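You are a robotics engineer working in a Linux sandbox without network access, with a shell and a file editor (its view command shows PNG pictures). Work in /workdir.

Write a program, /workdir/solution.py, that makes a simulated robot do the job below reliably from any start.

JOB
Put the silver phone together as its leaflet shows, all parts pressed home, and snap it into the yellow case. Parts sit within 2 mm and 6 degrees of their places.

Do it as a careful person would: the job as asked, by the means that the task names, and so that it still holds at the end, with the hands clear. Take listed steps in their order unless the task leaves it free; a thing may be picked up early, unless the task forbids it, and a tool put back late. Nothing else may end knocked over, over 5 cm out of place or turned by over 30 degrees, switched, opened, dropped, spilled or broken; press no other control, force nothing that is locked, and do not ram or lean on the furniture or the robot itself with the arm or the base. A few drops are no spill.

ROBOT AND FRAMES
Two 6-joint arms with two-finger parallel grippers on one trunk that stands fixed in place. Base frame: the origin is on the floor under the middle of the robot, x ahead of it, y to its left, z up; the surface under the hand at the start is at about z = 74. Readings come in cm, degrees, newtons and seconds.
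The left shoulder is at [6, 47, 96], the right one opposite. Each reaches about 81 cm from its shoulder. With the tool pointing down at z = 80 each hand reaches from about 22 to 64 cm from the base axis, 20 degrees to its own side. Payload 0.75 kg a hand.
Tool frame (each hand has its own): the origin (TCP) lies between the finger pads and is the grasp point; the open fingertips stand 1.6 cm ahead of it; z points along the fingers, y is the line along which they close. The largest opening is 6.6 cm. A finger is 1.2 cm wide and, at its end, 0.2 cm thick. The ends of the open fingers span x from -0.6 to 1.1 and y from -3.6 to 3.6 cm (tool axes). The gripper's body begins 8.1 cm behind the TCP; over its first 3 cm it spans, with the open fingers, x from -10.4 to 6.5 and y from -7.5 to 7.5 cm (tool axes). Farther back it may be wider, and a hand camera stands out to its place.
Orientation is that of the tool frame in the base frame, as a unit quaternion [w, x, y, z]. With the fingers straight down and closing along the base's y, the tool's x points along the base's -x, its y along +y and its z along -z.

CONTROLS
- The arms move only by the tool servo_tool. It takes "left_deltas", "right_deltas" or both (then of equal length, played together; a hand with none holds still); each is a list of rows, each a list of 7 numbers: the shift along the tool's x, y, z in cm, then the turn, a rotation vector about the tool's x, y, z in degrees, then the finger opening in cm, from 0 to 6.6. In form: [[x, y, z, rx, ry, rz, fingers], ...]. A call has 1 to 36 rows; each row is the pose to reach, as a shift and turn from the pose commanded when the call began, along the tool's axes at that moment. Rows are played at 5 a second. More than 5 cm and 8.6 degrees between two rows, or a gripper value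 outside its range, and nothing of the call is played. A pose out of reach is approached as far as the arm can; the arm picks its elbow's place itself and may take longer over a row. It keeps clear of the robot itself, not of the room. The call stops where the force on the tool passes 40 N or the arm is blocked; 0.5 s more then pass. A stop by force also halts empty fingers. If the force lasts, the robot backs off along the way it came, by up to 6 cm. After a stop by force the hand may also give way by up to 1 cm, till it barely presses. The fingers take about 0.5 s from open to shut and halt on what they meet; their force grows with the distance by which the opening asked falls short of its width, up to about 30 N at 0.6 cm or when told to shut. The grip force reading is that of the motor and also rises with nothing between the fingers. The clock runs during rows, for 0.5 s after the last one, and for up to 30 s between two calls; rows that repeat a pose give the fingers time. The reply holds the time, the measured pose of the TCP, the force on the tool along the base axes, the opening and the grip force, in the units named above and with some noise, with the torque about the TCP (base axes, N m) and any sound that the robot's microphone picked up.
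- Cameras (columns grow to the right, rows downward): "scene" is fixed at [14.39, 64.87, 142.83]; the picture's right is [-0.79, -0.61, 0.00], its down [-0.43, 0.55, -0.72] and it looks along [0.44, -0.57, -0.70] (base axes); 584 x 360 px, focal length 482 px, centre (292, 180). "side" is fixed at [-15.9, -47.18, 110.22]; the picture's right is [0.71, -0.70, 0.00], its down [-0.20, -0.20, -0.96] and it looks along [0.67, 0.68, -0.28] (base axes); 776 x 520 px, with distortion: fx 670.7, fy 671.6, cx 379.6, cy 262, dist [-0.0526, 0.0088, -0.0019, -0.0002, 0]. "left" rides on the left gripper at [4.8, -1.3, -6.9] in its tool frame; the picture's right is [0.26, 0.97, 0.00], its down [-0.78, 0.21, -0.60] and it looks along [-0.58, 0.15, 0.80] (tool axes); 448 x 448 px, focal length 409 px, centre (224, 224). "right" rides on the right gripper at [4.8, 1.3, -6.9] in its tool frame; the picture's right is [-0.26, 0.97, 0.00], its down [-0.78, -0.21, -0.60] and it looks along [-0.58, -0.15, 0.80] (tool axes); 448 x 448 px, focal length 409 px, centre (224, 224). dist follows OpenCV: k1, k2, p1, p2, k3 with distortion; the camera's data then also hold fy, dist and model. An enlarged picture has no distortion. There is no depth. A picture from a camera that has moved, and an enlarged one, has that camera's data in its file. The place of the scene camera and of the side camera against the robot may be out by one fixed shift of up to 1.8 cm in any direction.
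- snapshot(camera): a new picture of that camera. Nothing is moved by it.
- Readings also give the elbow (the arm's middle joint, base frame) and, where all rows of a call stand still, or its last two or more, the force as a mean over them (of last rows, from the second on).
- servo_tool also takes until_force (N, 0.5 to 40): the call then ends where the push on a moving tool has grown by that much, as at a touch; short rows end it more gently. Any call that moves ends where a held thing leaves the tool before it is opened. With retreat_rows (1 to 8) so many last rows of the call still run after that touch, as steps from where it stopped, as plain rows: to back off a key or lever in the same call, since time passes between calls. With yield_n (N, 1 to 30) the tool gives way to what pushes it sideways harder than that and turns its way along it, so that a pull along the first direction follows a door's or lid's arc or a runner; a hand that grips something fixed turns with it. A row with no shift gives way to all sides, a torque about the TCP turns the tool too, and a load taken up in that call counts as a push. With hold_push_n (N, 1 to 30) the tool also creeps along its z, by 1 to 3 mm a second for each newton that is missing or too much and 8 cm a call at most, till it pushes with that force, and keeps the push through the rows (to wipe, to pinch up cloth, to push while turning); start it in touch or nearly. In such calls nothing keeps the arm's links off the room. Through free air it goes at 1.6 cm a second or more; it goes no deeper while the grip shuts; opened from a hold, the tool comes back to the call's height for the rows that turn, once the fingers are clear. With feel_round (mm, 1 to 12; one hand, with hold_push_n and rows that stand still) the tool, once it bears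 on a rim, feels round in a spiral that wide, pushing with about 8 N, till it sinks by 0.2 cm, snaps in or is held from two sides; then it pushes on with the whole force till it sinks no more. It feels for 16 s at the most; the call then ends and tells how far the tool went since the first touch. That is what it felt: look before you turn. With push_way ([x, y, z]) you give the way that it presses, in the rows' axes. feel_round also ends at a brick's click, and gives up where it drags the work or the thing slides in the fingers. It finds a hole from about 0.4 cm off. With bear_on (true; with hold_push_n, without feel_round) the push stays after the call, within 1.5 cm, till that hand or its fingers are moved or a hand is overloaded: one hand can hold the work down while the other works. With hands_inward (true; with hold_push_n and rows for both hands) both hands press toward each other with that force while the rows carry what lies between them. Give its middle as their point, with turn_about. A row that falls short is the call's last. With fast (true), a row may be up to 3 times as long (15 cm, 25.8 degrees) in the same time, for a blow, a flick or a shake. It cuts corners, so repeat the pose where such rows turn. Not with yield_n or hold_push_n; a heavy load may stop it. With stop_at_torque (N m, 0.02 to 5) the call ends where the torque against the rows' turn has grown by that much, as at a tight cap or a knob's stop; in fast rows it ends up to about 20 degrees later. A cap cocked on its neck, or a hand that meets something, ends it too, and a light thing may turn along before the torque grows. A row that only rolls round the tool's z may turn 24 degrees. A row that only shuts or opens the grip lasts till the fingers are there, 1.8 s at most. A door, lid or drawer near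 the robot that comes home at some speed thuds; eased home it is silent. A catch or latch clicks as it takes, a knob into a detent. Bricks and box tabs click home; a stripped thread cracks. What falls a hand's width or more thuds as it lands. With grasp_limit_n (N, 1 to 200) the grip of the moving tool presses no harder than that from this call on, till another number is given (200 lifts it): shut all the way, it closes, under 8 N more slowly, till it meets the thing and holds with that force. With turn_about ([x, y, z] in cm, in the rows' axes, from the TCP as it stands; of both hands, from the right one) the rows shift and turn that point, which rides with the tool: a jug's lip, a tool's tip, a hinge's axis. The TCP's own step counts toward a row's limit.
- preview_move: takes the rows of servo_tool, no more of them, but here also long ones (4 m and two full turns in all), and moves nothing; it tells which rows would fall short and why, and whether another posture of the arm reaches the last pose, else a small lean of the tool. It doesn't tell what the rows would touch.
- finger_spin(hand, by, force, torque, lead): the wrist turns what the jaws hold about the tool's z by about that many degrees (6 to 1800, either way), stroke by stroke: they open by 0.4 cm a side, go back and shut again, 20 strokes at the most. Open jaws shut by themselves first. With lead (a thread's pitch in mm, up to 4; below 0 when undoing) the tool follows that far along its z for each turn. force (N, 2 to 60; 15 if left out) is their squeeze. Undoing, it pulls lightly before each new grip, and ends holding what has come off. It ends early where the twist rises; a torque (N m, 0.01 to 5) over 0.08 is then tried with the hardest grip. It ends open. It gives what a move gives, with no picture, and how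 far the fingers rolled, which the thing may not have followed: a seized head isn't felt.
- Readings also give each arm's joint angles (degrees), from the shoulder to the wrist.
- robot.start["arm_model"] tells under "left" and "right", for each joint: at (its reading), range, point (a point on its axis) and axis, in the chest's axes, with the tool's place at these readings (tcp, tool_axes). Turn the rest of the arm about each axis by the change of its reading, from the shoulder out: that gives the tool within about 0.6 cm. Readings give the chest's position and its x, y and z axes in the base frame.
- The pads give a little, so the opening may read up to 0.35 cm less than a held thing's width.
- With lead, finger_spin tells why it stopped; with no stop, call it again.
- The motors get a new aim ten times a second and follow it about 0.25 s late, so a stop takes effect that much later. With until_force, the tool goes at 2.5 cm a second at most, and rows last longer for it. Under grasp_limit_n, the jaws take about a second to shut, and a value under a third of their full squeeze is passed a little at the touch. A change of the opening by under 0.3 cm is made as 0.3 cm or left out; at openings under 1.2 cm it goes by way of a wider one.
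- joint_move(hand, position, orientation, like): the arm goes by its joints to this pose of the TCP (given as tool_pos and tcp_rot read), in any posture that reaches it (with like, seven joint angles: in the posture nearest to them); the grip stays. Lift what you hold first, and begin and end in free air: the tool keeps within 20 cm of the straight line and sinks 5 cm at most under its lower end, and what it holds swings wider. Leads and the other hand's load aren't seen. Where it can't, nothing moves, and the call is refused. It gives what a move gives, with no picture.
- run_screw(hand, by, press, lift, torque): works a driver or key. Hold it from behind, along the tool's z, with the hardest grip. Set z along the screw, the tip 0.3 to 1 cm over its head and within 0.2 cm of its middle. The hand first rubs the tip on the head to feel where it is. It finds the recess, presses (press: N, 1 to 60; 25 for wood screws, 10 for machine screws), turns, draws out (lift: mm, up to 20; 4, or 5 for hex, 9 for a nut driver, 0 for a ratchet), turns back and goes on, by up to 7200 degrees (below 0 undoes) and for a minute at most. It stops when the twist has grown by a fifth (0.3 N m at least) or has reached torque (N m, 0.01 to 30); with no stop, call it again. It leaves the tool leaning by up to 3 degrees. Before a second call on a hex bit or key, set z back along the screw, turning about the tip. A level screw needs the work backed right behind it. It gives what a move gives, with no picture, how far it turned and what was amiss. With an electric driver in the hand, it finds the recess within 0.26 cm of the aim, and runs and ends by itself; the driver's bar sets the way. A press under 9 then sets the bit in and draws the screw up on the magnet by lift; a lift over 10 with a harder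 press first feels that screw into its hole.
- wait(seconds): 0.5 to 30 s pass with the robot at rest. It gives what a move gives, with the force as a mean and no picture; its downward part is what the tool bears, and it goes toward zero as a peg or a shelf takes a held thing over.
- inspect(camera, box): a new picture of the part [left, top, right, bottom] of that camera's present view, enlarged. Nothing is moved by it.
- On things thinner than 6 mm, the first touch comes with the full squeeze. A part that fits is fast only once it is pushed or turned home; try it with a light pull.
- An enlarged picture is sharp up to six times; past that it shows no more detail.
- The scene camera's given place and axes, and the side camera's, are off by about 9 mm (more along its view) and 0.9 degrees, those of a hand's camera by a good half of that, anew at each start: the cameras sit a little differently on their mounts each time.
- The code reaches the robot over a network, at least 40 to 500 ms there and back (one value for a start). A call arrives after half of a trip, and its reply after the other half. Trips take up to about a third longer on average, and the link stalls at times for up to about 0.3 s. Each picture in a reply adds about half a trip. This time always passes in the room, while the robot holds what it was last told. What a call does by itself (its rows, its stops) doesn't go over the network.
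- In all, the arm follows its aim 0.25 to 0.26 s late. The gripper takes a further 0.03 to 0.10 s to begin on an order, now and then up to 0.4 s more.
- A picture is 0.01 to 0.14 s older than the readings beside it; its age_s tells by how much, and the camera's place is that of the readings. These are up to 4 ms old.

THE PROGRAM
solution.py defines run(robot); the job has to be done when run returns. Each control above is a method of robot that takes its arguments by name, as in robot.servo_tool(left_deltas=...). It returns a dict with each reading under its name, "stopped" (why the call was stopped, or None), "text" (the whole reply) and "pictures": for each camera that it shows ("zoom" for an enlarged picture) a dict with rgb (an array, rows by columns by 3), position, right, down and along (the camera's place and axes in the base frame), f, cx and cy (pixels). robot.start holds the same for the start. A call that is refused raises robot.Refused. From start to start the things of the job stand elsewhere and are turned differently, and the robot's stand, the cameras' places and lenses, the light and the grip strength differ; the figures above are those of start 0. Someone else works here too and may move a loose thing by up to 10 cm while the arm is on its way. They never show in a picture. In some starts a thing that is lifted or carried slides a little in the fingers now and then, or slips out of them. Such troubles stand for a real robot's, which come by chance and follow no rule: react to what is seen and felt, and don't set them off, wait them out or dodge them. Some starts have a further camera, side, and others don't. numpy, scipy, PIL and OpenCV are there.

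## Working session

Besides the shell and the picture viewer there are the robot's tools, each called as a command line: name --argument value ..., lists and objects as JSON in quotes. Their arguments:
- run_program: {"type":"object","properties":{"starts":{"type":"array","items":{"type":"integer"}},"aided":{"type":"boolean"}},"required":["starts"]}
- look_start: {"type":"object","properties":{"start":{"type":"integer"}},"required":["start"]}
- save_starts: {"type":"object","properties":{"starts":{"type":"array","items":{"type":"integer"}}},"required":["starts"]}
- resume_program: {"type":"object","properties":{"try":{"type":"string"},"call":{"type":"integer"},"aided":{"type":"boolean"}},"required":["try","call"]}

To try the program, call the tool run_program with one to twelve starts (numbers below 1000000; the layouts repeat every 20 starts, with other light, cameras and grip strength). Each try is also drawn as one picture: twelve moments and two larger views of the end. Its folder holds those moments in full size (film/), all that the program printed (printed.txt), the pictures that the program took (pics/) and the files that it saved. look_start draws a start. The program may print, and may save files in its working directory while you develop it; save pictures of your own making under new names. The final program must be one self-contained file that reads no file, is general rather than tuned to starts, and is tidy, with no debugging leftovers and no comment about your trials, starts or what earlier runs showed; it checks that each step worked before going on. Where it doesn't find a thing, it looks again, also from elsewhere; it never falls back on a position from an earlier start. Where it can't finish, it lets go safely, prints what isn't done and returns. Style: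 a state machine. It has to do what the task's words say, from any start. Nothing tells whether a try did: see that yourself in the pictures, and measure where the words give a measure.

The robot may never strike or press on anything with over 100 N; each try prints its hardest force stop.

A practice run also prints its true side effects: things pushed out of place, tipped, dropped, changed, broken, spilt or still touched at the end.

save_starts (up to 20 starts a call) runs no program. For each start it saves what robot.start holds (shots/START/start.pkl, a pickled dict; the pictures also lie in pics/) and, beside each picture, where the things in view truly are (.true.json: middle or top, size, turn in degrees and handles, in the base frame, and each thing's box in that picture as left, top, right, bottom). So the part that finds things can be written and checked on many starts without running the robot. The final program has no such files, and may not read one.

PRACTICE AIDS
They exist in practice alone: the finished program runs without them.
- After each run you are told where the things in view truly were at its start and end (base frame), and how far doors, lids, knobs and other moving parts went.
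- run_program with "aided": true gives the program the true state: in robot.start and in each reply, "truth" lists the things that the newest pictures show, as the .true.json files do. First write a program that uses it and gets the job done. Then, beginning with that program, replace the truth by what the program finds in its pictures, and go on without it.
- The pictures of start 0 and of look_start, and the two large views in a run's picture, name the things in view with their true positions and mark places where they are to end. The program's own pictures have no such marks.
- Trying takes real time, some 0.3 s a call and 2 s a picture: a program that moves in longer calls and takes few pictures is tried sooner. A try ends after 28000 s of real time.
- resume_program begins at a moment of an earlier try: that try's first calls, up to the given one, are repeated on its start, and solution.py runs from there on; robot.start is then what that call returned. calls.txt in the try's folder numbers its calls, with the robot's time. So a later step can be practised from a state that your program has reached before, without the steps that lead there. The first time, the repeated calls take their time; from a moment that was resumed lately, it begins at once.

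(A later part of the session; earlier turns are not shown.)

```bash
cd /workdir && cat src/i_bench.py
```

```text
# ---------------------------------------------------------------- the bench: what lies where

SURE, LIKELY, BARELY = 0.82, 0.73, 0.62     # merits of a sighting


class Lost(Trouble):
    def __init__(self, thing):
        super().__init__("the " + thing.name + " isn't where it was")
        thing.lost = True


class Gone(Trouble):
    def __init__(self, thing):
        super().__init__("the " + thing.name + " is nowhere to be seen")


class Bench:
    """Keeps track of the things, and takes the hands over them."""

    def __init__(self, robot):
        self.arms = [Arm(robot, side) for side in ("left", "right")]
        self.case = make_case()
        self.frame = make_frame(self.case)
        self.parts = make_parts(self.frame)
        self.battery = self.parts[-2]
        self.loose = [self.case, self.frame, *self.parts]       # things that aren't yet fast in another
        self.boards, self.pad, self.risers = [make_board(), make_board()], make_riser(self.battery.size), []
        self.map = Map(self.arms, [*self.boards, self.pad, *self.loose])
        self.chart = Chart()
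        self.area = None        # the outline of the table's part that the job takes up

    def lying(self, *apart):
        """The things whose places on the table are known."""
        carried = [arm.load for arm in self.arms]
        return [thing for thing in [*self.boards, self.pad, *self.risers, *self.loose]
                if not thing.lost and thing not in apart and thing not in carried]

    def lying_on(self, thing, *apart):
        """The loose things that lie on this one."""
        upper = []
        for other in self.lying(thing, *apart):
            area, common = cv2.intersectConvexConvex(thing.footprint(), other.footprint())
            if other in self.loose and area > 0.02:
                spot = common.reshape(-1, 2).mean(0)
                a, b = [T[2, 3] - T[:2, 2] @ (spot - T[:2, 3]) / T[2, 2] for T in (thing.T, other.T)]
                upper += [other] * bool(b - a > math.copysign(0.22, other.size.max() - thing.size.max()))
        return upper

    # Moves over the things.

    def ceiling(self):
        tops = [carry(thing.T, thing.corners())[:, 2].max() for thing in self.lying()]
        return max([TABLE + 2.0, *tops]) + 1.6

    def rise(self, arm):
        hang = 0 if arm.load is None else arm.hand[2, 3] - carry(arm.hand @ arm.held, arm.load.corners())[:, 2].min()
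        short = self.ceiling() + max(hang, 0) - arm.hand[2, 3]
        if short > 0.6:
            arm.glide(raised(arm.hand, short), stride=2)
        if not arm.aim_known:
            arm.reset_aim()

    def park(self, arm):
        if not arm.parked:
            self.move(arm, arm.berth)
            arm.parked = True

    def travel(self, arm, hand, grip=None):
        """Takes a hand to this pose, with the other hand out of its way."""
        for other in self.arms:
            if other is not arm:
                self.park(other)
        self.move(arm, hand, grip)

    def move(self, arm, hand, grip=None):
        """Takes a hand to this pose, over what lies on the table and round what stands high."""
        arm.parked = False
        if not arm.aim_known or norm(arm.hand[:2, 3] - hand[:2, 3]) > 1 or norm(between(arm.hand, hand)[3:]) > 10:
            self.rise(arm)
            for end in (arm.hand, hand):
                detour = self.room_to_turn(arm, end)
                if detour is not end:
                    arm.glide(detour, stride=3)
        arm.glide(hand, grip, 4 if arm.load is None else 3)

    def room_to_turn(self, arm, hand):
        """This pose, or one nearer to the middle of the bench if a turn of the hand could strike something there."""
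        for shift in range(0, 16, 2):
            if all(self.chart.crowding(hand @ flat(0, 0, 0, turn)) < 1 for turn in range(0, 360, 45)):
                break
            way = self.area.mean(0) - hand[:2, 3]
            moved = pose((*2 * way / norm(way), 0)) @ hand
            hand = hand if arm.angles_for(moved, 4) is None else moved
        return hand

    def above(self, hand, height=3):
        return raised(hand, max(height, self.ceiling() + 0.3 - hand[2, 3]))

    def hover(self, arm, hand, height=3, grip=None):
        self.travel(arm, self.above(hand, height), grip)

    def peer(self, point, distance, swing=0.0, arm=None):
        """A picture of this spot, taken with the hand that is best placed for it."""
        for arm in [arm] if arm else sorted(self.arms, key=lambda a: norm(a.shoulder - point) + 30 * (a.load is not None)):
            for farther in (0, 5, 10):
                hand = arm.viewpoint(point, distance + farther, swing * np.sign(arm.shoulder[1]))
                if hand is not None and self.chart.crowding(hand) < 0.5:
                    self.travel(arm, hand, OPEN if arm.load is None else None)
                    picture = arm.look()
                    if self.area is not None:
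                        self.chart.note(self.shaded(picture), self.lying())
                    return picture
        return None

    def vantage(self, arm, hand, thing):
        """A pose beside this one from which the hand's camera sees much of the thing, past the fingers and their load.

        The load stays away from the table's edge."""
        picture = self.shaded(arm.adopt(copy.deepcopy(arm.lens)))
        facing, inland = thing.shape.out[:, :2] ** 2, depth_within(reshaped(self.chart.low, cv2.MORPH_CLOSE, 2))

        def worth(view):
            shown = picture.shows(picture.project(carry(inv(view @ arm.mount) @ thing.T, thing.shape.top)))
            brink = max(0, 4 - at_spots(inland, (view @ arm.held)[:2, 3]))
            return min(0.4, *(shown @ facing / facing.sum(0))) - 0.012 * norm(view[:3, 3] - hand[:3, 3]) - 0.08 * brink

        views = [pose(hand[:3, :3] @ (x, y, 0) * (1, 1, 0)) @ hand for x in (-3, 0, 2, 4, 7) for y in (-6, -3, 0, 3, 6)]
        return next((view for view in sorted(views, key=worth, reverse=True)
                     if arm.angles_for(view, 8) is not None and self.chart.crowding(view) < 0.5), hand)

    # Sightings.

    def shaded(self, picture, things=()):
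        """The picture without these things, and without what the hand holds."""
        picture, arm = copy.copy(picture), picture.arm
        picture.clear = picture.clear.copy()
        for thing in things:
            picture.cover(carry(inv(camera_of(picture)) @ thing.T, thing.corners(0.08)), 2)
        if arm.load is not None:
            picture.cover(carry(inv(arm.mount) @ arm.held, arm.load.corners(0.03)), 2)
        return picture

    def ground(self, T):
        """The height of the table, board or riser on which a thing with about this pose may lie flat."""
        spot = tuple(map(float, T[:2, 3]))
        if all(cv2.pointPolygonTest(board.footprint(), spot, False) < 0 for board in self.boards):
            return TABLE
        return TABLE + min((BOARD_TOP, RISER_TOP), key=lambda z: abs(TABLE + z - T[2, 3]))

    def note(self, picture, thing, found):
        """Takes a sighting into the map, and gives the pose that it shows."""
        T = camera_of(picture) @ found.T
        level, size = self.ground(T), thing.size.max()
        borne = any(cv2.intersectConvexConvex(thing.footprint(0, T), other.footprint())[0] > 0.02
                    for other in self.lying(thing) if other in self.loose and other.size.max() > size)
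        lies_flat = not borne and abs(T[2, 3] - level) < 0.22 + 0.6 / size and tilt_of(T) < 1.2 + 6 / size
        moved = thing.lost or not (lies_flat and thing.level) or abs(thing.T[2, 3] - level) > 0.2 or np.any(
            np.abs(between(thing.T, T)[[0, 1, 5]]) > 3 * self.map.spread(picture.arm, picture.q, thing)[[0, 1, 5]] + (0, 0, 1))
        if not moved:
            self.map.loosen(thing, (0.1, 0.1, 0, 0, 0, 0.5))
        elif lies_flat:
            self.map.place(thing, flat(T[0, 3], T[1, 3], level, yaw_of(T)), FLAT)
        else:
            self.map.place(thing, T, ADRIFT)
        self.map.learn(picture.arm, picture.q, thing, found)
        thing.T = raised(thing.T, max(0, TABLE - thing.T[2, 3]))
        thing.lost, thing.level = False, lies_flat
        return camera_of(picture) @ found.T

    def match(self, picture, thing, half, height, under=None):
        """The fit of a thing that should be within 'half' cm of where it was, and within 'height' cm as high.

        A part that has been laid in its seat there is named as 'under'."""
        picture = self.shaded(picture, self.lying_on(thing, under))
        shape = thing.shape if under is None else Shape(thing.outlines_beside(under), thing.spacing, thing.blocks)
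        tilt = 0.4 if thing.level else 4
        lifts, spread = (-height, 0, height) if height > 0.15 else (0,), (0.3, 0.3, 0.6 * height, tilt, tilt, 3)
        unmoved = refine(picture, shape, inv(camera_of(picture)) @ thing.T, spread, 0.2)
        fits = hunt(picture, thing, thing.T, half, 3 + 2 * half, lifts, spread, 2, shape=shape)
        found = max([unmoved, *fits], key=lambda f: f.merit + 0.02 * (f is unmoved))
        if found.score < 0.6 or found.seen < 0.06:
            raise Lost(thing)
        return found

    def measure(self, arm, thing, half, picture=None, under=None, height=0.25):
        """The pose of a thing under the hand."""
        picture = picture or arm.look(carry(thing.T, thing.corners(half)))
        return self.note(picture, thing, self.match(picture, thing, half, height, under))

    def still_lies(self, arm, thing):
        """Whether the thing is where it lay, and hasn't come up with the hand's load."""
        try:
            return self.measure(arm, thing, 1.5)[2, 3] < TABLE + 0.3
        except Lost:
            thing.lost = False
            return False

    def measure_in_seat(self, arm, thing):
        """The pose of a thing's seat, and a fit of the thing that is given in the seat's axes."""
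        base, lie = thing.base, inv(thing.base.T) @ thing.T
        picture = arm.look(carry(thing.T, thing.corners(2)))
        under = thing if norm(between(thing.seat, lie)[:2]) < 0.7 else None
        T = self.measure(arm, base, 1, picture, under) if base.outlines_beside(thing) else base.T
        thing.T = T @ raised(lie, max(0, FLOOR - lie[2, 3]))
        found = self.match(picture, thing, 1, 0.12)
        return T @ thing.seat, replace(found, T=inv(T @ thing.seat) @ self.note(picture, thing, found))

    def follow(self, arm, thing, T, picture=None):
        """Mends a pose that this hand has only just measured, by whatever a new picture shows of the thing."""
        picture = self.shaded(picture or arm.look(carry(T, thing.corners(0.5))), self.lying_on(thing))
        tilt = 0.3 if thing.level else 2
        found = refine(picture, thing.shape, inv(camera_of(picture)) @ T, (0.08, 0.08, 0.05, tilt, tilt, 0.5), 0.15)
        if found.seen < 0.04:
            return T
        return camera_of(picture) @ found.T if found.score > 0.65 else self.measure(arm, thing, 0.8, picture)

    def pick_out(self, picture, thing, plane, half):
        """Looks for the thing in a picture that was just taken, and closer in enlarged ones. Gives its sightings."""
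        sightings, picture = [], self.shaded(picture)
        roughs = hunt(picture, thing, plane, half, 180, (0,), ADRIFT * (1, 1, 0.6, 1, 1, 1), 12 if thing.face_down else 4)
        for rough in [rough for rough in roughs if not thing.face_down or is_plain(picture, thing, rough.T, 0.35, 18)][:4]:
            T = camera_of(picture) @ rough.T
            taken = any(np.all(np.abs(between(other.T, T)[:2]) < other.size[:2] / 2) for other in self.lying(thing)
                        if other in self.loose and other.small and thing.small)
            if rough.merit < 0.25 or taken or not TABLE - 1.5 < T[2, 3] < TABLE + 3:
                continue
            zoom = self.shaded(picture.arm.look(carry(T, thing.corners(0.7))))
            fits = [refine(zoom, thing.shape, inv(camera_of(zoom)) @ T, ADRIFT, 0.3)]
            fits += hunt(zoom, thing, flat(*T[:3, 3], yaw_of(T)), 0.8, 180 if thing.size.max() < 3 else 6, (-0.5, 0.5), ADRIFT, 2)
            found = right_way_round(zoom, thing, max(fits, key=lambda f: f.merit), ADRIFT)
            T, mark = camera_of(zoom) @ found.T, found.found[thing.shape.tags == "mark"]
            if TABLE - 0.7 < T[2, 3] < TABLE + 2.5 and tilt_of(T) < 35 and np.nansum(mark) >= 0.4 * len(mark):
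                sightings.append((zoom, found))
                if found.merit > SURE:
                    break
        return sightings

    def trust(self, thing, sightings, least):
        """Notes the best of these sightings if it has that merit."""
        picture, found = max(sightings, key=lambda sighting: sighting[1].merit, default=(None, None))
        if found and found.merit > least:
            self.note(picture, thing, found)
            thing.half_seen = False
        return bool(found and found.merit > least)

    def look_for(self, thing, spots=(), pictures=None):
        """Looks for a thing, and for its back: from three sides where it was last seen, and then over these spots.

        Tells whether it was found. If a list is given, the pictures are added to it."""
        last = self.area.mean(0) if thing.T is None else thing.T[:2, 3]
        spots = sorted(spots, key=lambda spot: norm(spot - last))
        views = [(0, last), (-50, last), (50, last), *itertools.product((0, -50, 35), spots)]
        distance, sightings = 26 if thing.small else 33, []
        if thing.face_down:
            thing.turn_over()
        for count, (swing, spot) in enumerate(views):
            plane = pose((*spot, TABLE + 0.6))
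            picture = self.peer(plane[:3, 3], distance, swing)
            if picture is None:
                continue
            sightings = sorted(sightings + self.pick_out(picture, thing, plane, distance / 2), key=lambda s: s[1].merit)[-1:]
            least = BARELY if thing in (self.battery, self.case, self.frame) else np.interp(count, (0, 2), (SURE, LIKELY))
            if self.trust(thing, sightings, least) or thing.reverse and self.find_back(picture, thing, plane, distance / 2):
                return True
            if pictures is not None:
                pictures.append(picture)
        return False

    def find_back(self, picture, thing, plane, half):
        """Looks whether a part lies face down here. Its back is a plain rectangle, as the risers and the case's opening are."""
        thing.turn_over()
        decoys = [other for other in (self.case, self.pad, *self.risers) if not other.lost]
        sightings = self.pick_out(self.shaded(picture, decoys), thing, plane, half)
        if not self.trust(thing, [(zoom, found) for zoom, found in sightings if is_plain(zoom, thing, found.T, 0.17, 10)], SURE):
            thing.turn_over()
        return thing.face_down

    def seek(self, thing):
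        """Looks for a thing all over the bench."""
        pitch = 13 if thing.small else 16
        low, high = self.area.min(0) - 3, self.area.max(0) + 3
        lines = [np.linspace(a + pitch / 2, b - pitch / 2, math.ceil((b - a) / pitch)) for a, b in zip(low, high)]
        if not self.look_for(thing, list(itertools.product(*lines))):
            raise Gone(thing)

    def strange_spot(self, pictures, near, apart):
        """Where these pictures show something unknown near this spot, and away from those others."""
        things, cell, n = self.lying(), 0.1, 100
        spots = near + cell * np.mgrid[-n:n + 1, -n:n + 1].transpose(1, 2, 0)
        maps = [strange_corners(self.shaded(picture, [thing for thing in things if thing.small]), things,
                                pose((*near, TABLE + 0.6)), (n + 0.5) * cell, cell) for picture in pictures]
        strange = np.median(maps, axis=0) * at_spots(reshaped(self.chart.low, cv2.MORPH_ERODE, CELL), spots)
        strange = (cv2.GaussianBlur(strange, (0, 0), 0.5 / cell) + 0.004) / (1 + np.square(spots - near).sum(2) / 50)
        for spot in apart:
            strange[np.linalg.norm(spots - spot, axis=2) < 2] *= 0.3
        return spots[np.unravel_index(np.argmax(strange), strange.shape)]

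    # The first look round.

    def survey(self):
        for arm in self.arms:
            self.park(arm)
        pictures = [self.peer(np.array([x, math.copysign(y, arm.shoulder[1]), TABLE]), 40, arm=arm)
                    for arm in self.arms for x, y in ((33, 6), (50, 6), (50, 28), (33, 28))]
        pictures = [picture for picture in pictures if picture]
        self.find_boards(pictures)
        for thing in (self.frame, self.case, self.battery):
            self.find_roughly(pictures, thing)
        self.take_stock(pictures)
        small = [part for part in self.parts if part is not self.battery]
        for swing, board in itertools.product((-55, 35), sorted(self.boards, key=lambda b: b.T[1, 3])):
            picture = self.peer(board.T[:3, 3], 29, swing)
            found = refine(picture, board.shape, inv(camera_of(picture)) @ board.T, ADRIFT, 0.8)
            if found.score > 0.8:
                self.map.learn(picture.arm, picture.q, board, found)
            self.find_on_board(picture, board, small)
        for thing in (self.battery, self.case, self.frame):
            self.seek(thing)
        for thing in (self.battery, self.case, self.frame):
            thing.half_seen = bool(self.lying_on(thing))
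        self.take_stock(pictures)

    def take_stock(self, pictures):
        self.area = cv2.convexHull(np.vstack([thing.footprint() for thing in self.lying()])).reshape(-1, 2)
        for picture in pictures:
            self.chart.note(picture, self.lying())

    def find_boards(self, pictures):
        """Finds the two boards. They lie flat, so each sight of them tells how the arm errs."""
        sightings = [(found, picture) for picture in pictures
                     for found in hunt(picture, self.boards[0], pose(middle_of(picture)), 20, 45, (-2, 0, 2), (2, 2, 2.5, 5, 5, 5), 3, 2.2)
                     if found.score > 0.84 and found.seen > 0.45]
        used = set()
        for found, picture in sorted(sightings, key=lambda s: -s[0].merit):
            T = camera_of(picture) @ found.T
            board = next((b for b in self.boards if b.lost or norm(b.T[:2, 3] - T[:2, 3]) < 8), None)
            if board is None or (board, picture) in used:
                continue
            used.add((board, picture))
            if board.lost:
                self.map.place(board, flat(T[0, 3], T[1, 3], TABLE, yaw_of(T)), (4, 4, 0.02, 0.05, 0.05, 10))
                board.lost = False
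            turn = flat(0, 0, 0, 90 * round((yaw_of(board.T) - yaw_of(T)) / 90))
            self.map.learn(picture.arm, picture.q, board, refine(picture, board.shape, found.T @ turn, (1, 1, 1, 3, 3, 3), 0.15))
        if any(board.lost for board in self.boards):
            raise Trouble("the parts boards weren't found")

    def find_roughly(self, pictures, thing):
        """Notes where the thing seems to be, for a closer look."""
        middle, best = np.mean([board.T[:2, 3] for board in self.boards], axis=0), 0.4
        for picture in sorted(pictures, key=lambda p: norm(middle_of(p)[:2] - middle)):
            for found in hunt(picture, thing, pose(middle_of(picture)), 22, 180, (0.2,), ADRIFT, 2):
                T = camera_of(picture) @ found.T
                if found.merit > best and np.all(np.abs(T[:2, 3] - middle) < (25, 36)):
                    best, thing.T = found.merit, T
            if best > 0.88:
                break

    def find_on_board(self, picture, board, parts):
        """Picks out those of the parts that lie on this board, and the risers there."""
        for part in sorted(parts, key=lambda p: -p.size.max()):
            sightings = self.pick_out(picture, part, raised(board.T, RISER_TOP), 8.5) if part.lost else []
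            sightings = [(zoom, self.on_riser(zoom, part, found)) for zoom, found in sightings]
            if self.trust(part, sightings, LIKELY - 0.05) and part.T[2, 3] > TABLE + 1:
                riser = make_riser(part.size)
                riser.T, riser.lost = flat(*part.T[:2, 3], TABLE + BOARD_TOP, yaw_of(part.T)), False
                self.risers.append(riser)
        if self.pad.lost:
            fits = hunt(picture, self.pad, raised(board.T, BOARD_TOP), 6.5, 90, (0,), FLAT, 1)
            if fits and fits[0].merit > 0.55:
                self.note(picture, self.pad, fits[0])

    @staticmethod
    def on_riser(picture, thing, found):
        """This fit of a thing, or one that has it flat on a riser if that is nearly as good."""
        camera = camera_of(picture)
        eye, T = camera[:3, 3], camera @ found.T
        spot = eye + (T[:3, 3] - eye) * (TABLE + RISER_TOP - eye[2]) / (T[2, 3] - eye[2])
        level = refine(picture, thing.shape, inv(camera) @ flat(*spot, yaw_of(T)), FLAT, 0.1)
        return level if level.merit > max(found.merit - 0.12, LIKELY - 0.05) else found
```

```bash
cd /workdir && cat src/j_plan.py
```

```text
# ---------------------------------------------------------------- which hand takes a thing, how, and where to

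UTMOST = 59.5       # the wrist's greatest distance from the shoulder in fetching a thing
REACH = 58.0        # and in putting it down
STEADY = 54.0       # the distance up to which the arm is steady enough for fine work
SPARE = 7           # degrees that a plan leaves to the joints
BODY = np.array([(x, y, -9.7) for x in (-10.8, 6.6) for y in (-7.5, 7.5)])      # corners of the gripper's body
FINGER = np.array([(x, y, -h) for h in (0, 0.08, 0.16, 0.25, 0.4, 0.6, 0.85, 1.2, 1.7, 2.4)
                   for x in np.linspace(-TIP_HALF + FAR_EDGE[0] * h, TIP_HALF + OUTER_EDGE[0] * h, 9 if h == 0 else 5)
                   for y in (0, TIP_THICK + OUTER_EDGE[1] * h)])
MEETING = TABLE + 12.5      # the height at which one hand passes a thing to the other
LET_GO = 0.35       # by how much the jaws open to let a thing go


@dataclass
class Plan:
    thing: Thing
    arm: Arm
    grasp: Grasp
    cost: float
    site: np.ndarray = None     # where the thing is to be put down, unless that is its seat
    shove: np.ndarray = None    # for a thing that is slid rather than lifted: the pose to aim at, in its seat's axes

    @property
    def goal(self):
        return self.thing.base.T @ self.thing.seat if self.site is None else self.site


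class Planner:
    def __init__(self, bench):
        self.bench = bench
        self.shunned = []       # poses in which a hand has failed to take a thing

    def clearance(self, hand, width, opening, thing, margin, brush=0.0):
        """How high the fingers stay, as they close, over whatever lies within the margin of them, this thing apart.

        Their slanting backs may push things aside by 'brush' cm."""
        tips = [FINGER[FINGER[:, 2] == 0] + (0, y, 0) for y in np.arange(width / 2, opening / 2, 0.25)]
        finger = np.vstack([*tips, FINGER + (0, opening / 2, 0)])
        margins = np.tile(np.interp(-finger[:, 2], (0, 0.25), (margin, margin - brush)), 2)[:, None, None]
        points = carry(hand, np.r_[finger, finger * (1, -1, 1)])
        least = points[:, 2].min() - TABLE
        for other in self.bench.lying(thing):
            beneath = other in self.bench.risers and not thing.lost and norm(other.T[:2, 3] - thing.T[:2, 3]) < 0.5
            if not beneath and norm(other.T[:2, 3] - hand[:2, 3]) < norm(other.size) / 2 + opening / 2 + 3:
                inside, solids = carry(inv(other.T), points)[:, None], np.array(other.solids)
                over = (np.maximum(solids[:, 0] - inside, inside - solids[:, 1]) < margins)[..., :2].all(2)
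                least = min(least, np.where(over, inside[..., 2] - solids[:, 1, 2], np.inf).min())
        return least

    def release_height(self, thing, hand, width, least):
        """The least height over this pose at which the fingers can open without touching anything."""
        return float(np.clip(0.03 - self.clearance(hand, width, width + LET_GO - 0.05, thing, 0.04), least, least + 1.5))

    def strain(self, arm, hand):
        """What speaks against this pose: a stretched arm, or a gripper that hangs low or comes near to something."""
        body = carry(hand, BODY)
        if arm.stretch(hand) > UTMOST or body[:, 2].min() < TABLE + 2.5 or off_trunk(hand @ inv(TIP)) < 0:
            return math.inf
        low, stretch = max(0, TABLE + 4.5 - body[:, 2].min()), arm.stretch(hand)
        return self.bench.chart.crowding(hand) + 3 * low + 0.05 * max(0, stretch - STEADY + 2) ** 2 + 2 * max(0, stretch - REACH)

    @staticmethod
    def reaches(arm, hand):
        return all(arm.angles_for(raised(hand, z), SPARE) is not None for z in (0, 4))

    def transfer(self, thing, lean, site=None, reach=REACH, ways=None):
        """The best way to take the thing to this site, or to its seat, leaning and reaching there no more than that."""
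        best = Plan(thing, None, None, math.inf, site)
        goal = best.goal
        options = [(grasp.cost + self.strain(arm, thing.T @ grasp.hand) + self.strain(arm, goal @ grasp.hand), arm, grasp)
                   for arm in self.bench.arms for grasp in ways or thing.grasps
                   if abs(grasp.lean) <= lean and arm.stretch(goal @ grasp.hand) <= reach]
        for cost, arm, grasp in sorted(options, key=lambda option: option[0]):
            if cost >= best.cost:
                break
            lift = max(0, 0.04 - self.clearance(thing.T @ grasp.hand, grasp.width, grasp.opening, thing, 0.06, 0.12))
            if lift > grasp.bite - 0.03:
                continue
            grasp = replace(grasp, hand=raised(grasp.hand, lift), bite=grasp.bite - lift)
            take, put = thing.T @ grasp.hand, goal @ grasp.hand
            cost += np.interp(grasp.bite, (0.03, 0.12, 0.18, 0.23, 0.28, 0.4), (16, 8, 4, 1.5, 0.3, 0))
            cost += 3 * np.clip(-0.1 - self.clearance(take, grasp.width, grasp.opening, thing, 0.25), 0, 0.3)
            cost += 2 * sum(norm(between(take, old) * (1, 1, 3, 0.1, 0.1, 0.1)) < 0.7 for old in self.shunned)
            if cost < best.cost and self.reaches(arm, take) and self.reaches(arm, put):
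                if site is None:
                    cost += 5 * (self.release_height(thing, put, grasp.width, thing.drop) - thing.drop)
                best = min(best, Plan(thing, arm, grasp, cost, site), key=lambda plan: plan.cost)
        return best if best.arm else None

    def pick_up(self, thing):
        """A plan that only takes hold of the thing."""
        plan = self.transfer(thing, 12, thing.T) or self.transfer(thing, 35, thing.T, UTMOST)
        return plan and replace(plan, site=None)

    def slide(self, thing, lie):
        """A plan that slides a thing with one edge on a rib downhill, against the far wall of its seat, where it drops in."""
        axis = np.argmax(np.abs(lie[:2, 3]))
        plan = self.transfer(thing, 35, ways=[replace(grasp, cost=grasp.cost + 3 * abs(grasp.hand[axis, 1])) for grasp in thing.grasps])
        return plan and replace(plan, shove=pose((*0.06 * np.clip(lie[:2, 2] * thing.size[:2] / (RIB - FLOOR), -1, 1), lie[2, 3])))

    def squeeze(self, thing, lie):
        """A plan that does the same for a part that clings to the frame: one finger takes that edge, the other the frame's far side."""
        axis = np.argmax(np.abs(lie[:2, 3]))
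        side = np.sign(lie[axis, 3])
        span = (thing.base.size[axis] + thing.size[axis]) / 2 + side * (thing.seat @ lie)[axis, 3] + 0.15
        edge = replace(thing.outlines[0], z=thing.outlines[0].z + RIB - FLOOR - lie[2, 3])
        ways = [grasp for grasp in grasps(edge, (0, 180) if axis else (90, 270), 0.25, (0, -0.3, 0.3), span, rooms=(0.4, 0.16))
                if span < OPEN - 0.4 and grasp.hand[axis, 3] * side < 0]
        plan = ways and self.transfer(thing, 35, ways=ways)
        return plan and replace(plan, shove=np.eye(4))

    def sites(self, thing, arms):
        """Free places within these arms' reach where the thing could be put down, each with a cost for being cramped."""
        taken = cells_in(*[other.footprint() for other in self.bench.lying(thing)])
        room = depth_within(reshaped(self.bench.chart.bare, cv2.MORPH_CLOSE, CELL) & ~taken)
        spots = GRID[::3, ::3][room[::3, ::3] > thing.size[:2].min() / 2]
        spots = spots[[self.span(arms, pose((*spot, TABLE))) < REACH + 4 for spot in spots]]
        points = np.stack(np.meshgrid(*[np.linspace(-s / 2, s / 2, int(s) + 2) for s in thing.size[:2]]), -1).reshape(-1, 2)
        for yaw in yaw_of(thing.T) + np.arange(0, 360, 20):
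            gaps = at_spots(room, spots[:, None] + points @ rot([0, 0, yaw])[:2, :2].T).min(1)
            for spot, gap in zip(spots[gaps > 0.9], gaps[gaps > 0.9]):
                yield 0.6 * max(0, 2 - gap), flat(*spot, TABLE, yaw)

    def shift(self, thing, drawback, sequel=lambda site: 0):
        """A plan that takes the thing to the free place with the least drawback, and with the cheapest sequel."""
        ranked = [(cost + drawback(site) + 0.02 * norm(site[:2, 3] - thing.T[:2, 3]) + 0.004 * abs(yaw_of(site @ inv(thing.T))), site)
                  for cost, site in self.sites(thing, self.takers(thing, 35))]
        ranked.sort(key=lambda entry: entry[0])
        plans = []
        for cost, site in ranked[:12] + ranked[12:200:8] + ranked[200:1000:40] + ranked[1000::200]:
            plan = self.transfer(thing, 35, site)
            cost += plan.cost + sequel(site) if plan else math.inf
            if cost < math.inf:
                plans.append((cost, plan))
                if len(plans) == 8:
                    break
        return min(plans, key=lambda entry: entry[0])[1] if plans else None

    def takers(self, thing, lean):
        """The arms that can reach the thing."""
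        return [arm for arm in self.bench.arms
                if any(abs(grasp.lean) <= lean and self.strain(arm, thing.T @ grasp.hand) < math.inf for grasp in thing.grasps)]

    @staticmethod
    def span(arms, T):
        """How far the nearest of these arms has to stretch to work upright at this place."""
        return min((norm(T[:3, 3] + (0, 0, 21.6) - arm.shoulder) for arm in arms), default=math.inf)

    def awkward(self, arms, T):
        """How ill this place suits these arms: it may be far from them, or too near the trunk."""
        return float(np.interp(self.span(arms, T), (48, 52, STEADY, REACH, 66), (0, 0.3, 1, 2.5, 5)) + max(0, 28.5 - T[0, 3]))

    def set_aside(self, thing):
        frame = self.bench.frame.T
        arms = [arm for arm in self.bench.arms if self.span([arm], frame) < REACH] or self.bench.arms
        return self.shift(thing, lambda site: self.awkward(arms, site) - 0.1 * min(15, norm(site[:2, 3] - frame[:2, 3])))

    def bring_seat(self, steps, urgent):
        """A plan that brings the seats of these steps to the arms that can take their things, the first above all if that is urgent."""
        thing = steps[0]
        needs = [(self.takers(part, 35 if part is thing else 24) or self.bench.arms, part.seat, 3 if urgent and part is thing else 0.5)
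                 for part in steps if part.base is thing.base and not part.lost]

        def drawback(site):
            return sum(weight * self.awkward(arms, site @ seat) for arms, seat, weight in needs)

        def sequel(site):
            plan = self.transfer(thing, 35, site @ thing.seat)
            return plan.cost if plan else math.inf

        plan = self.shift(thing.base, drawback, sequel)
        return plan if plan and drawback(plan.site) < drawback(thing.base.T) - 1.2 else None

    def bring_thing(self, thing):
        """A plan that takes the thing to where an arm that works at its seat can reach it."""
        seat = thing.base.T @ thing.seat
        nearest = min(self.bench.arms, key=lambda arm: self.span([arm], seat))
        return self.shift(thing, lambda site: self.awkward([nearest], site))

    def meeting(self, giver, taker):
        """Poses in which the hands face each other with their jaws crossed, and the giver's load between them."""
        facing = rot([-math.copysign(90, giver.shoulder[1] - taker.shoulder[1]), 0, 0])
        for x, swing, roll, cross in itertools.product((38, 35, 42, 46), (0, 20, -20), range(0, 360, 90), (90, -90)):
            T = flat(x, 0, MEETING, swing) @ pose(turn=facing) @ flat(0, 0, 0, roll)
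            giving = T @ inv(giver.held)
            taking = T @ flat(0, 0, 0, yaw_of(giver.held @ DOWN) + cross)
            if all(arm.angles_for(pose_, 5) is not None and self.strain(arm, pose_) < 1 for arm, hand in ((giver, giving), (taker, taking))
                   for pose_ in (hand, raised(backed(hand, 8), 6))):
                return giving, taking
        raise Trouble("the hands can't meet")

    def serves(self, arm, hand):
        return self.strain(arm, hand) < 2 and self.reaches(arm, hand)

    def resting_place(self, thing, arm, grasp):
        """A free place near its seat where this arm can set down a thing that it holds so."""
        drawback = lambda site: self.awkward([arm], site) + 0.05 * norm(site[:2, 3] - thing.base.T[:2, 3])
        for _, site in sorted(self.sites(thing, [arm]), key=lambda entry: entry[0] + drawback(entry[1])):
            if self.serves(arm, site @ grasp.hand):
                return raised(site, 0.15)
        raise Trouble("there is no room for the " + thing.name)

    def pokes(self, T, arm):
        """The hands, and their poses, that can press at this place, the best first."""
        options = []
        for other, turn, lean in itertools.product(self.bench.arms, (0, 90, 180, 270), LEANS):
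            tilt = pose((0, 0, TIP_HALF * abs(math.sin(math.radians(lean)))), rot([0, lean, 0]))
            hand = flat(*T[:3, 3], yaw_of(T) + turn) @ tilt @ DOWN
            effort = 0.004 * norm(between(other.hand, hand)[3:]) + 0.5 * (other is not arm)
            options.append((self.strain(other, hand) + 0.1 * abs(lean) + effort, other, hand))
        for cost, other, hand in sorted(options, key=lambda option: option[0]):
            if cost < math.inf and self.reaches(other, hand):
                yield other, hand

    def poke(self, T, arm):
        best = next(self.pokes(T, arm), None)
        if best is None:
            raise Trouble("no hand can press there")
        return best

    def sweeps(self, spot, arm, turn):
        """Ways to pass the fingertips over this spot: each with its cost, its arm, its pose there and its direction."""
        for rank, (other, hand) in enumerate(itertools.islice(self.pokes(pose((*spot, TABLE)), arm), 8)):
            for aside in range(-150, 181, 30):
                way = rot([0, 0, turn + aside])[:, 0]
                brink = not at_spots(self.bench.chart.low, spot + np.outer((3, 5), way[:2])).all()
                yield rank / 10 + abs(aside) / 300 + brink, other, hand, way

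    def stroke(self, thing, spot, arm, turn):
        """The hand that best brushes over a thing at this spot, clear of the others, and its poses at both ends.

        It goes the way of 'turn' if that is as good as any."""
        options = []
        for cost, other, hand, way in self.sweeps(spot, arm, turn):
            path = [pose(way * along) @ hand for along in np.linspace(-2.4, 1.2, 7)]
            ground = max(-self.clearance(place, 0, 0.3, thing, 0.25) for place in path)
            height = max(ground + 0.3, 0.65 - self.clearance(hand, 0, 0.05, thing, -0.1))
            options.append((cost + height, other, raised(path[0], height), raised(path[-1], height)))
        return self.cheapest(options, "no hand can brush over the " + thing.name)

    def push(self, thing, arm):
        """The hand that best pushes a thing to a handier spot nearby, and its poses at both ends."""
        spot, height, options = thing.T[:2, 3], thing.T[2, 3] - TABLE + min(0.1, thing.size[2] - 0.25), []
        for cost, other, hand, way in self.sweeps(spot, arm, yaw_of(thing.T)):
            behind = np.max((spot - thing.footprint()) @ way[:2]) + 0.7
            path = [pose(way * along) @ hand for along in np.linspace(-behind, 3.7 - behind, 7)]
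            path = [raised(place, height) for place in path]
            grazes = sum(max(0, -self.clearance(place, 0, 0.3, thing, 0.15)) for place in path)
            rubs = sum(cv2.intersectConvexConvex(thing.footprint(along / 5, pose(way * along) @ thing.T), near.footprint())[0]
                       for along in (1, 2, 3) for near in self.bench.lying(thing))
            options.append((cost + 2 * grazes + rubs + self.awkward([other], pose(way * 3) @ thing.T), other, path[0], path[-1]))
        return self.cheapest(options, "no hand can push the " + thing.name)

    def cheapest(self, options, complaint):
        """The arm and the poses of the cheapest option that is within reach."""
        for _, arm, *ends in sorted(options, key=lambda option: option[0]):
            if all(self.serves(arm, end) for end in ends):
                return arm, *ends
        raise Trouble(complaint)

    def other_side(self, arm, hand):
        """This pose, turned about the fingers as far as the arm allows."""
        turned = [hand @ flat(0, 0, 0, side * turn) for turn in (150, 120, 90, 60, 30) for side in (1, -1)]
        return next((view for view in turned if self.strain(arm, view) < 0.8 and self.reaches(arm, view)), hand)
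```

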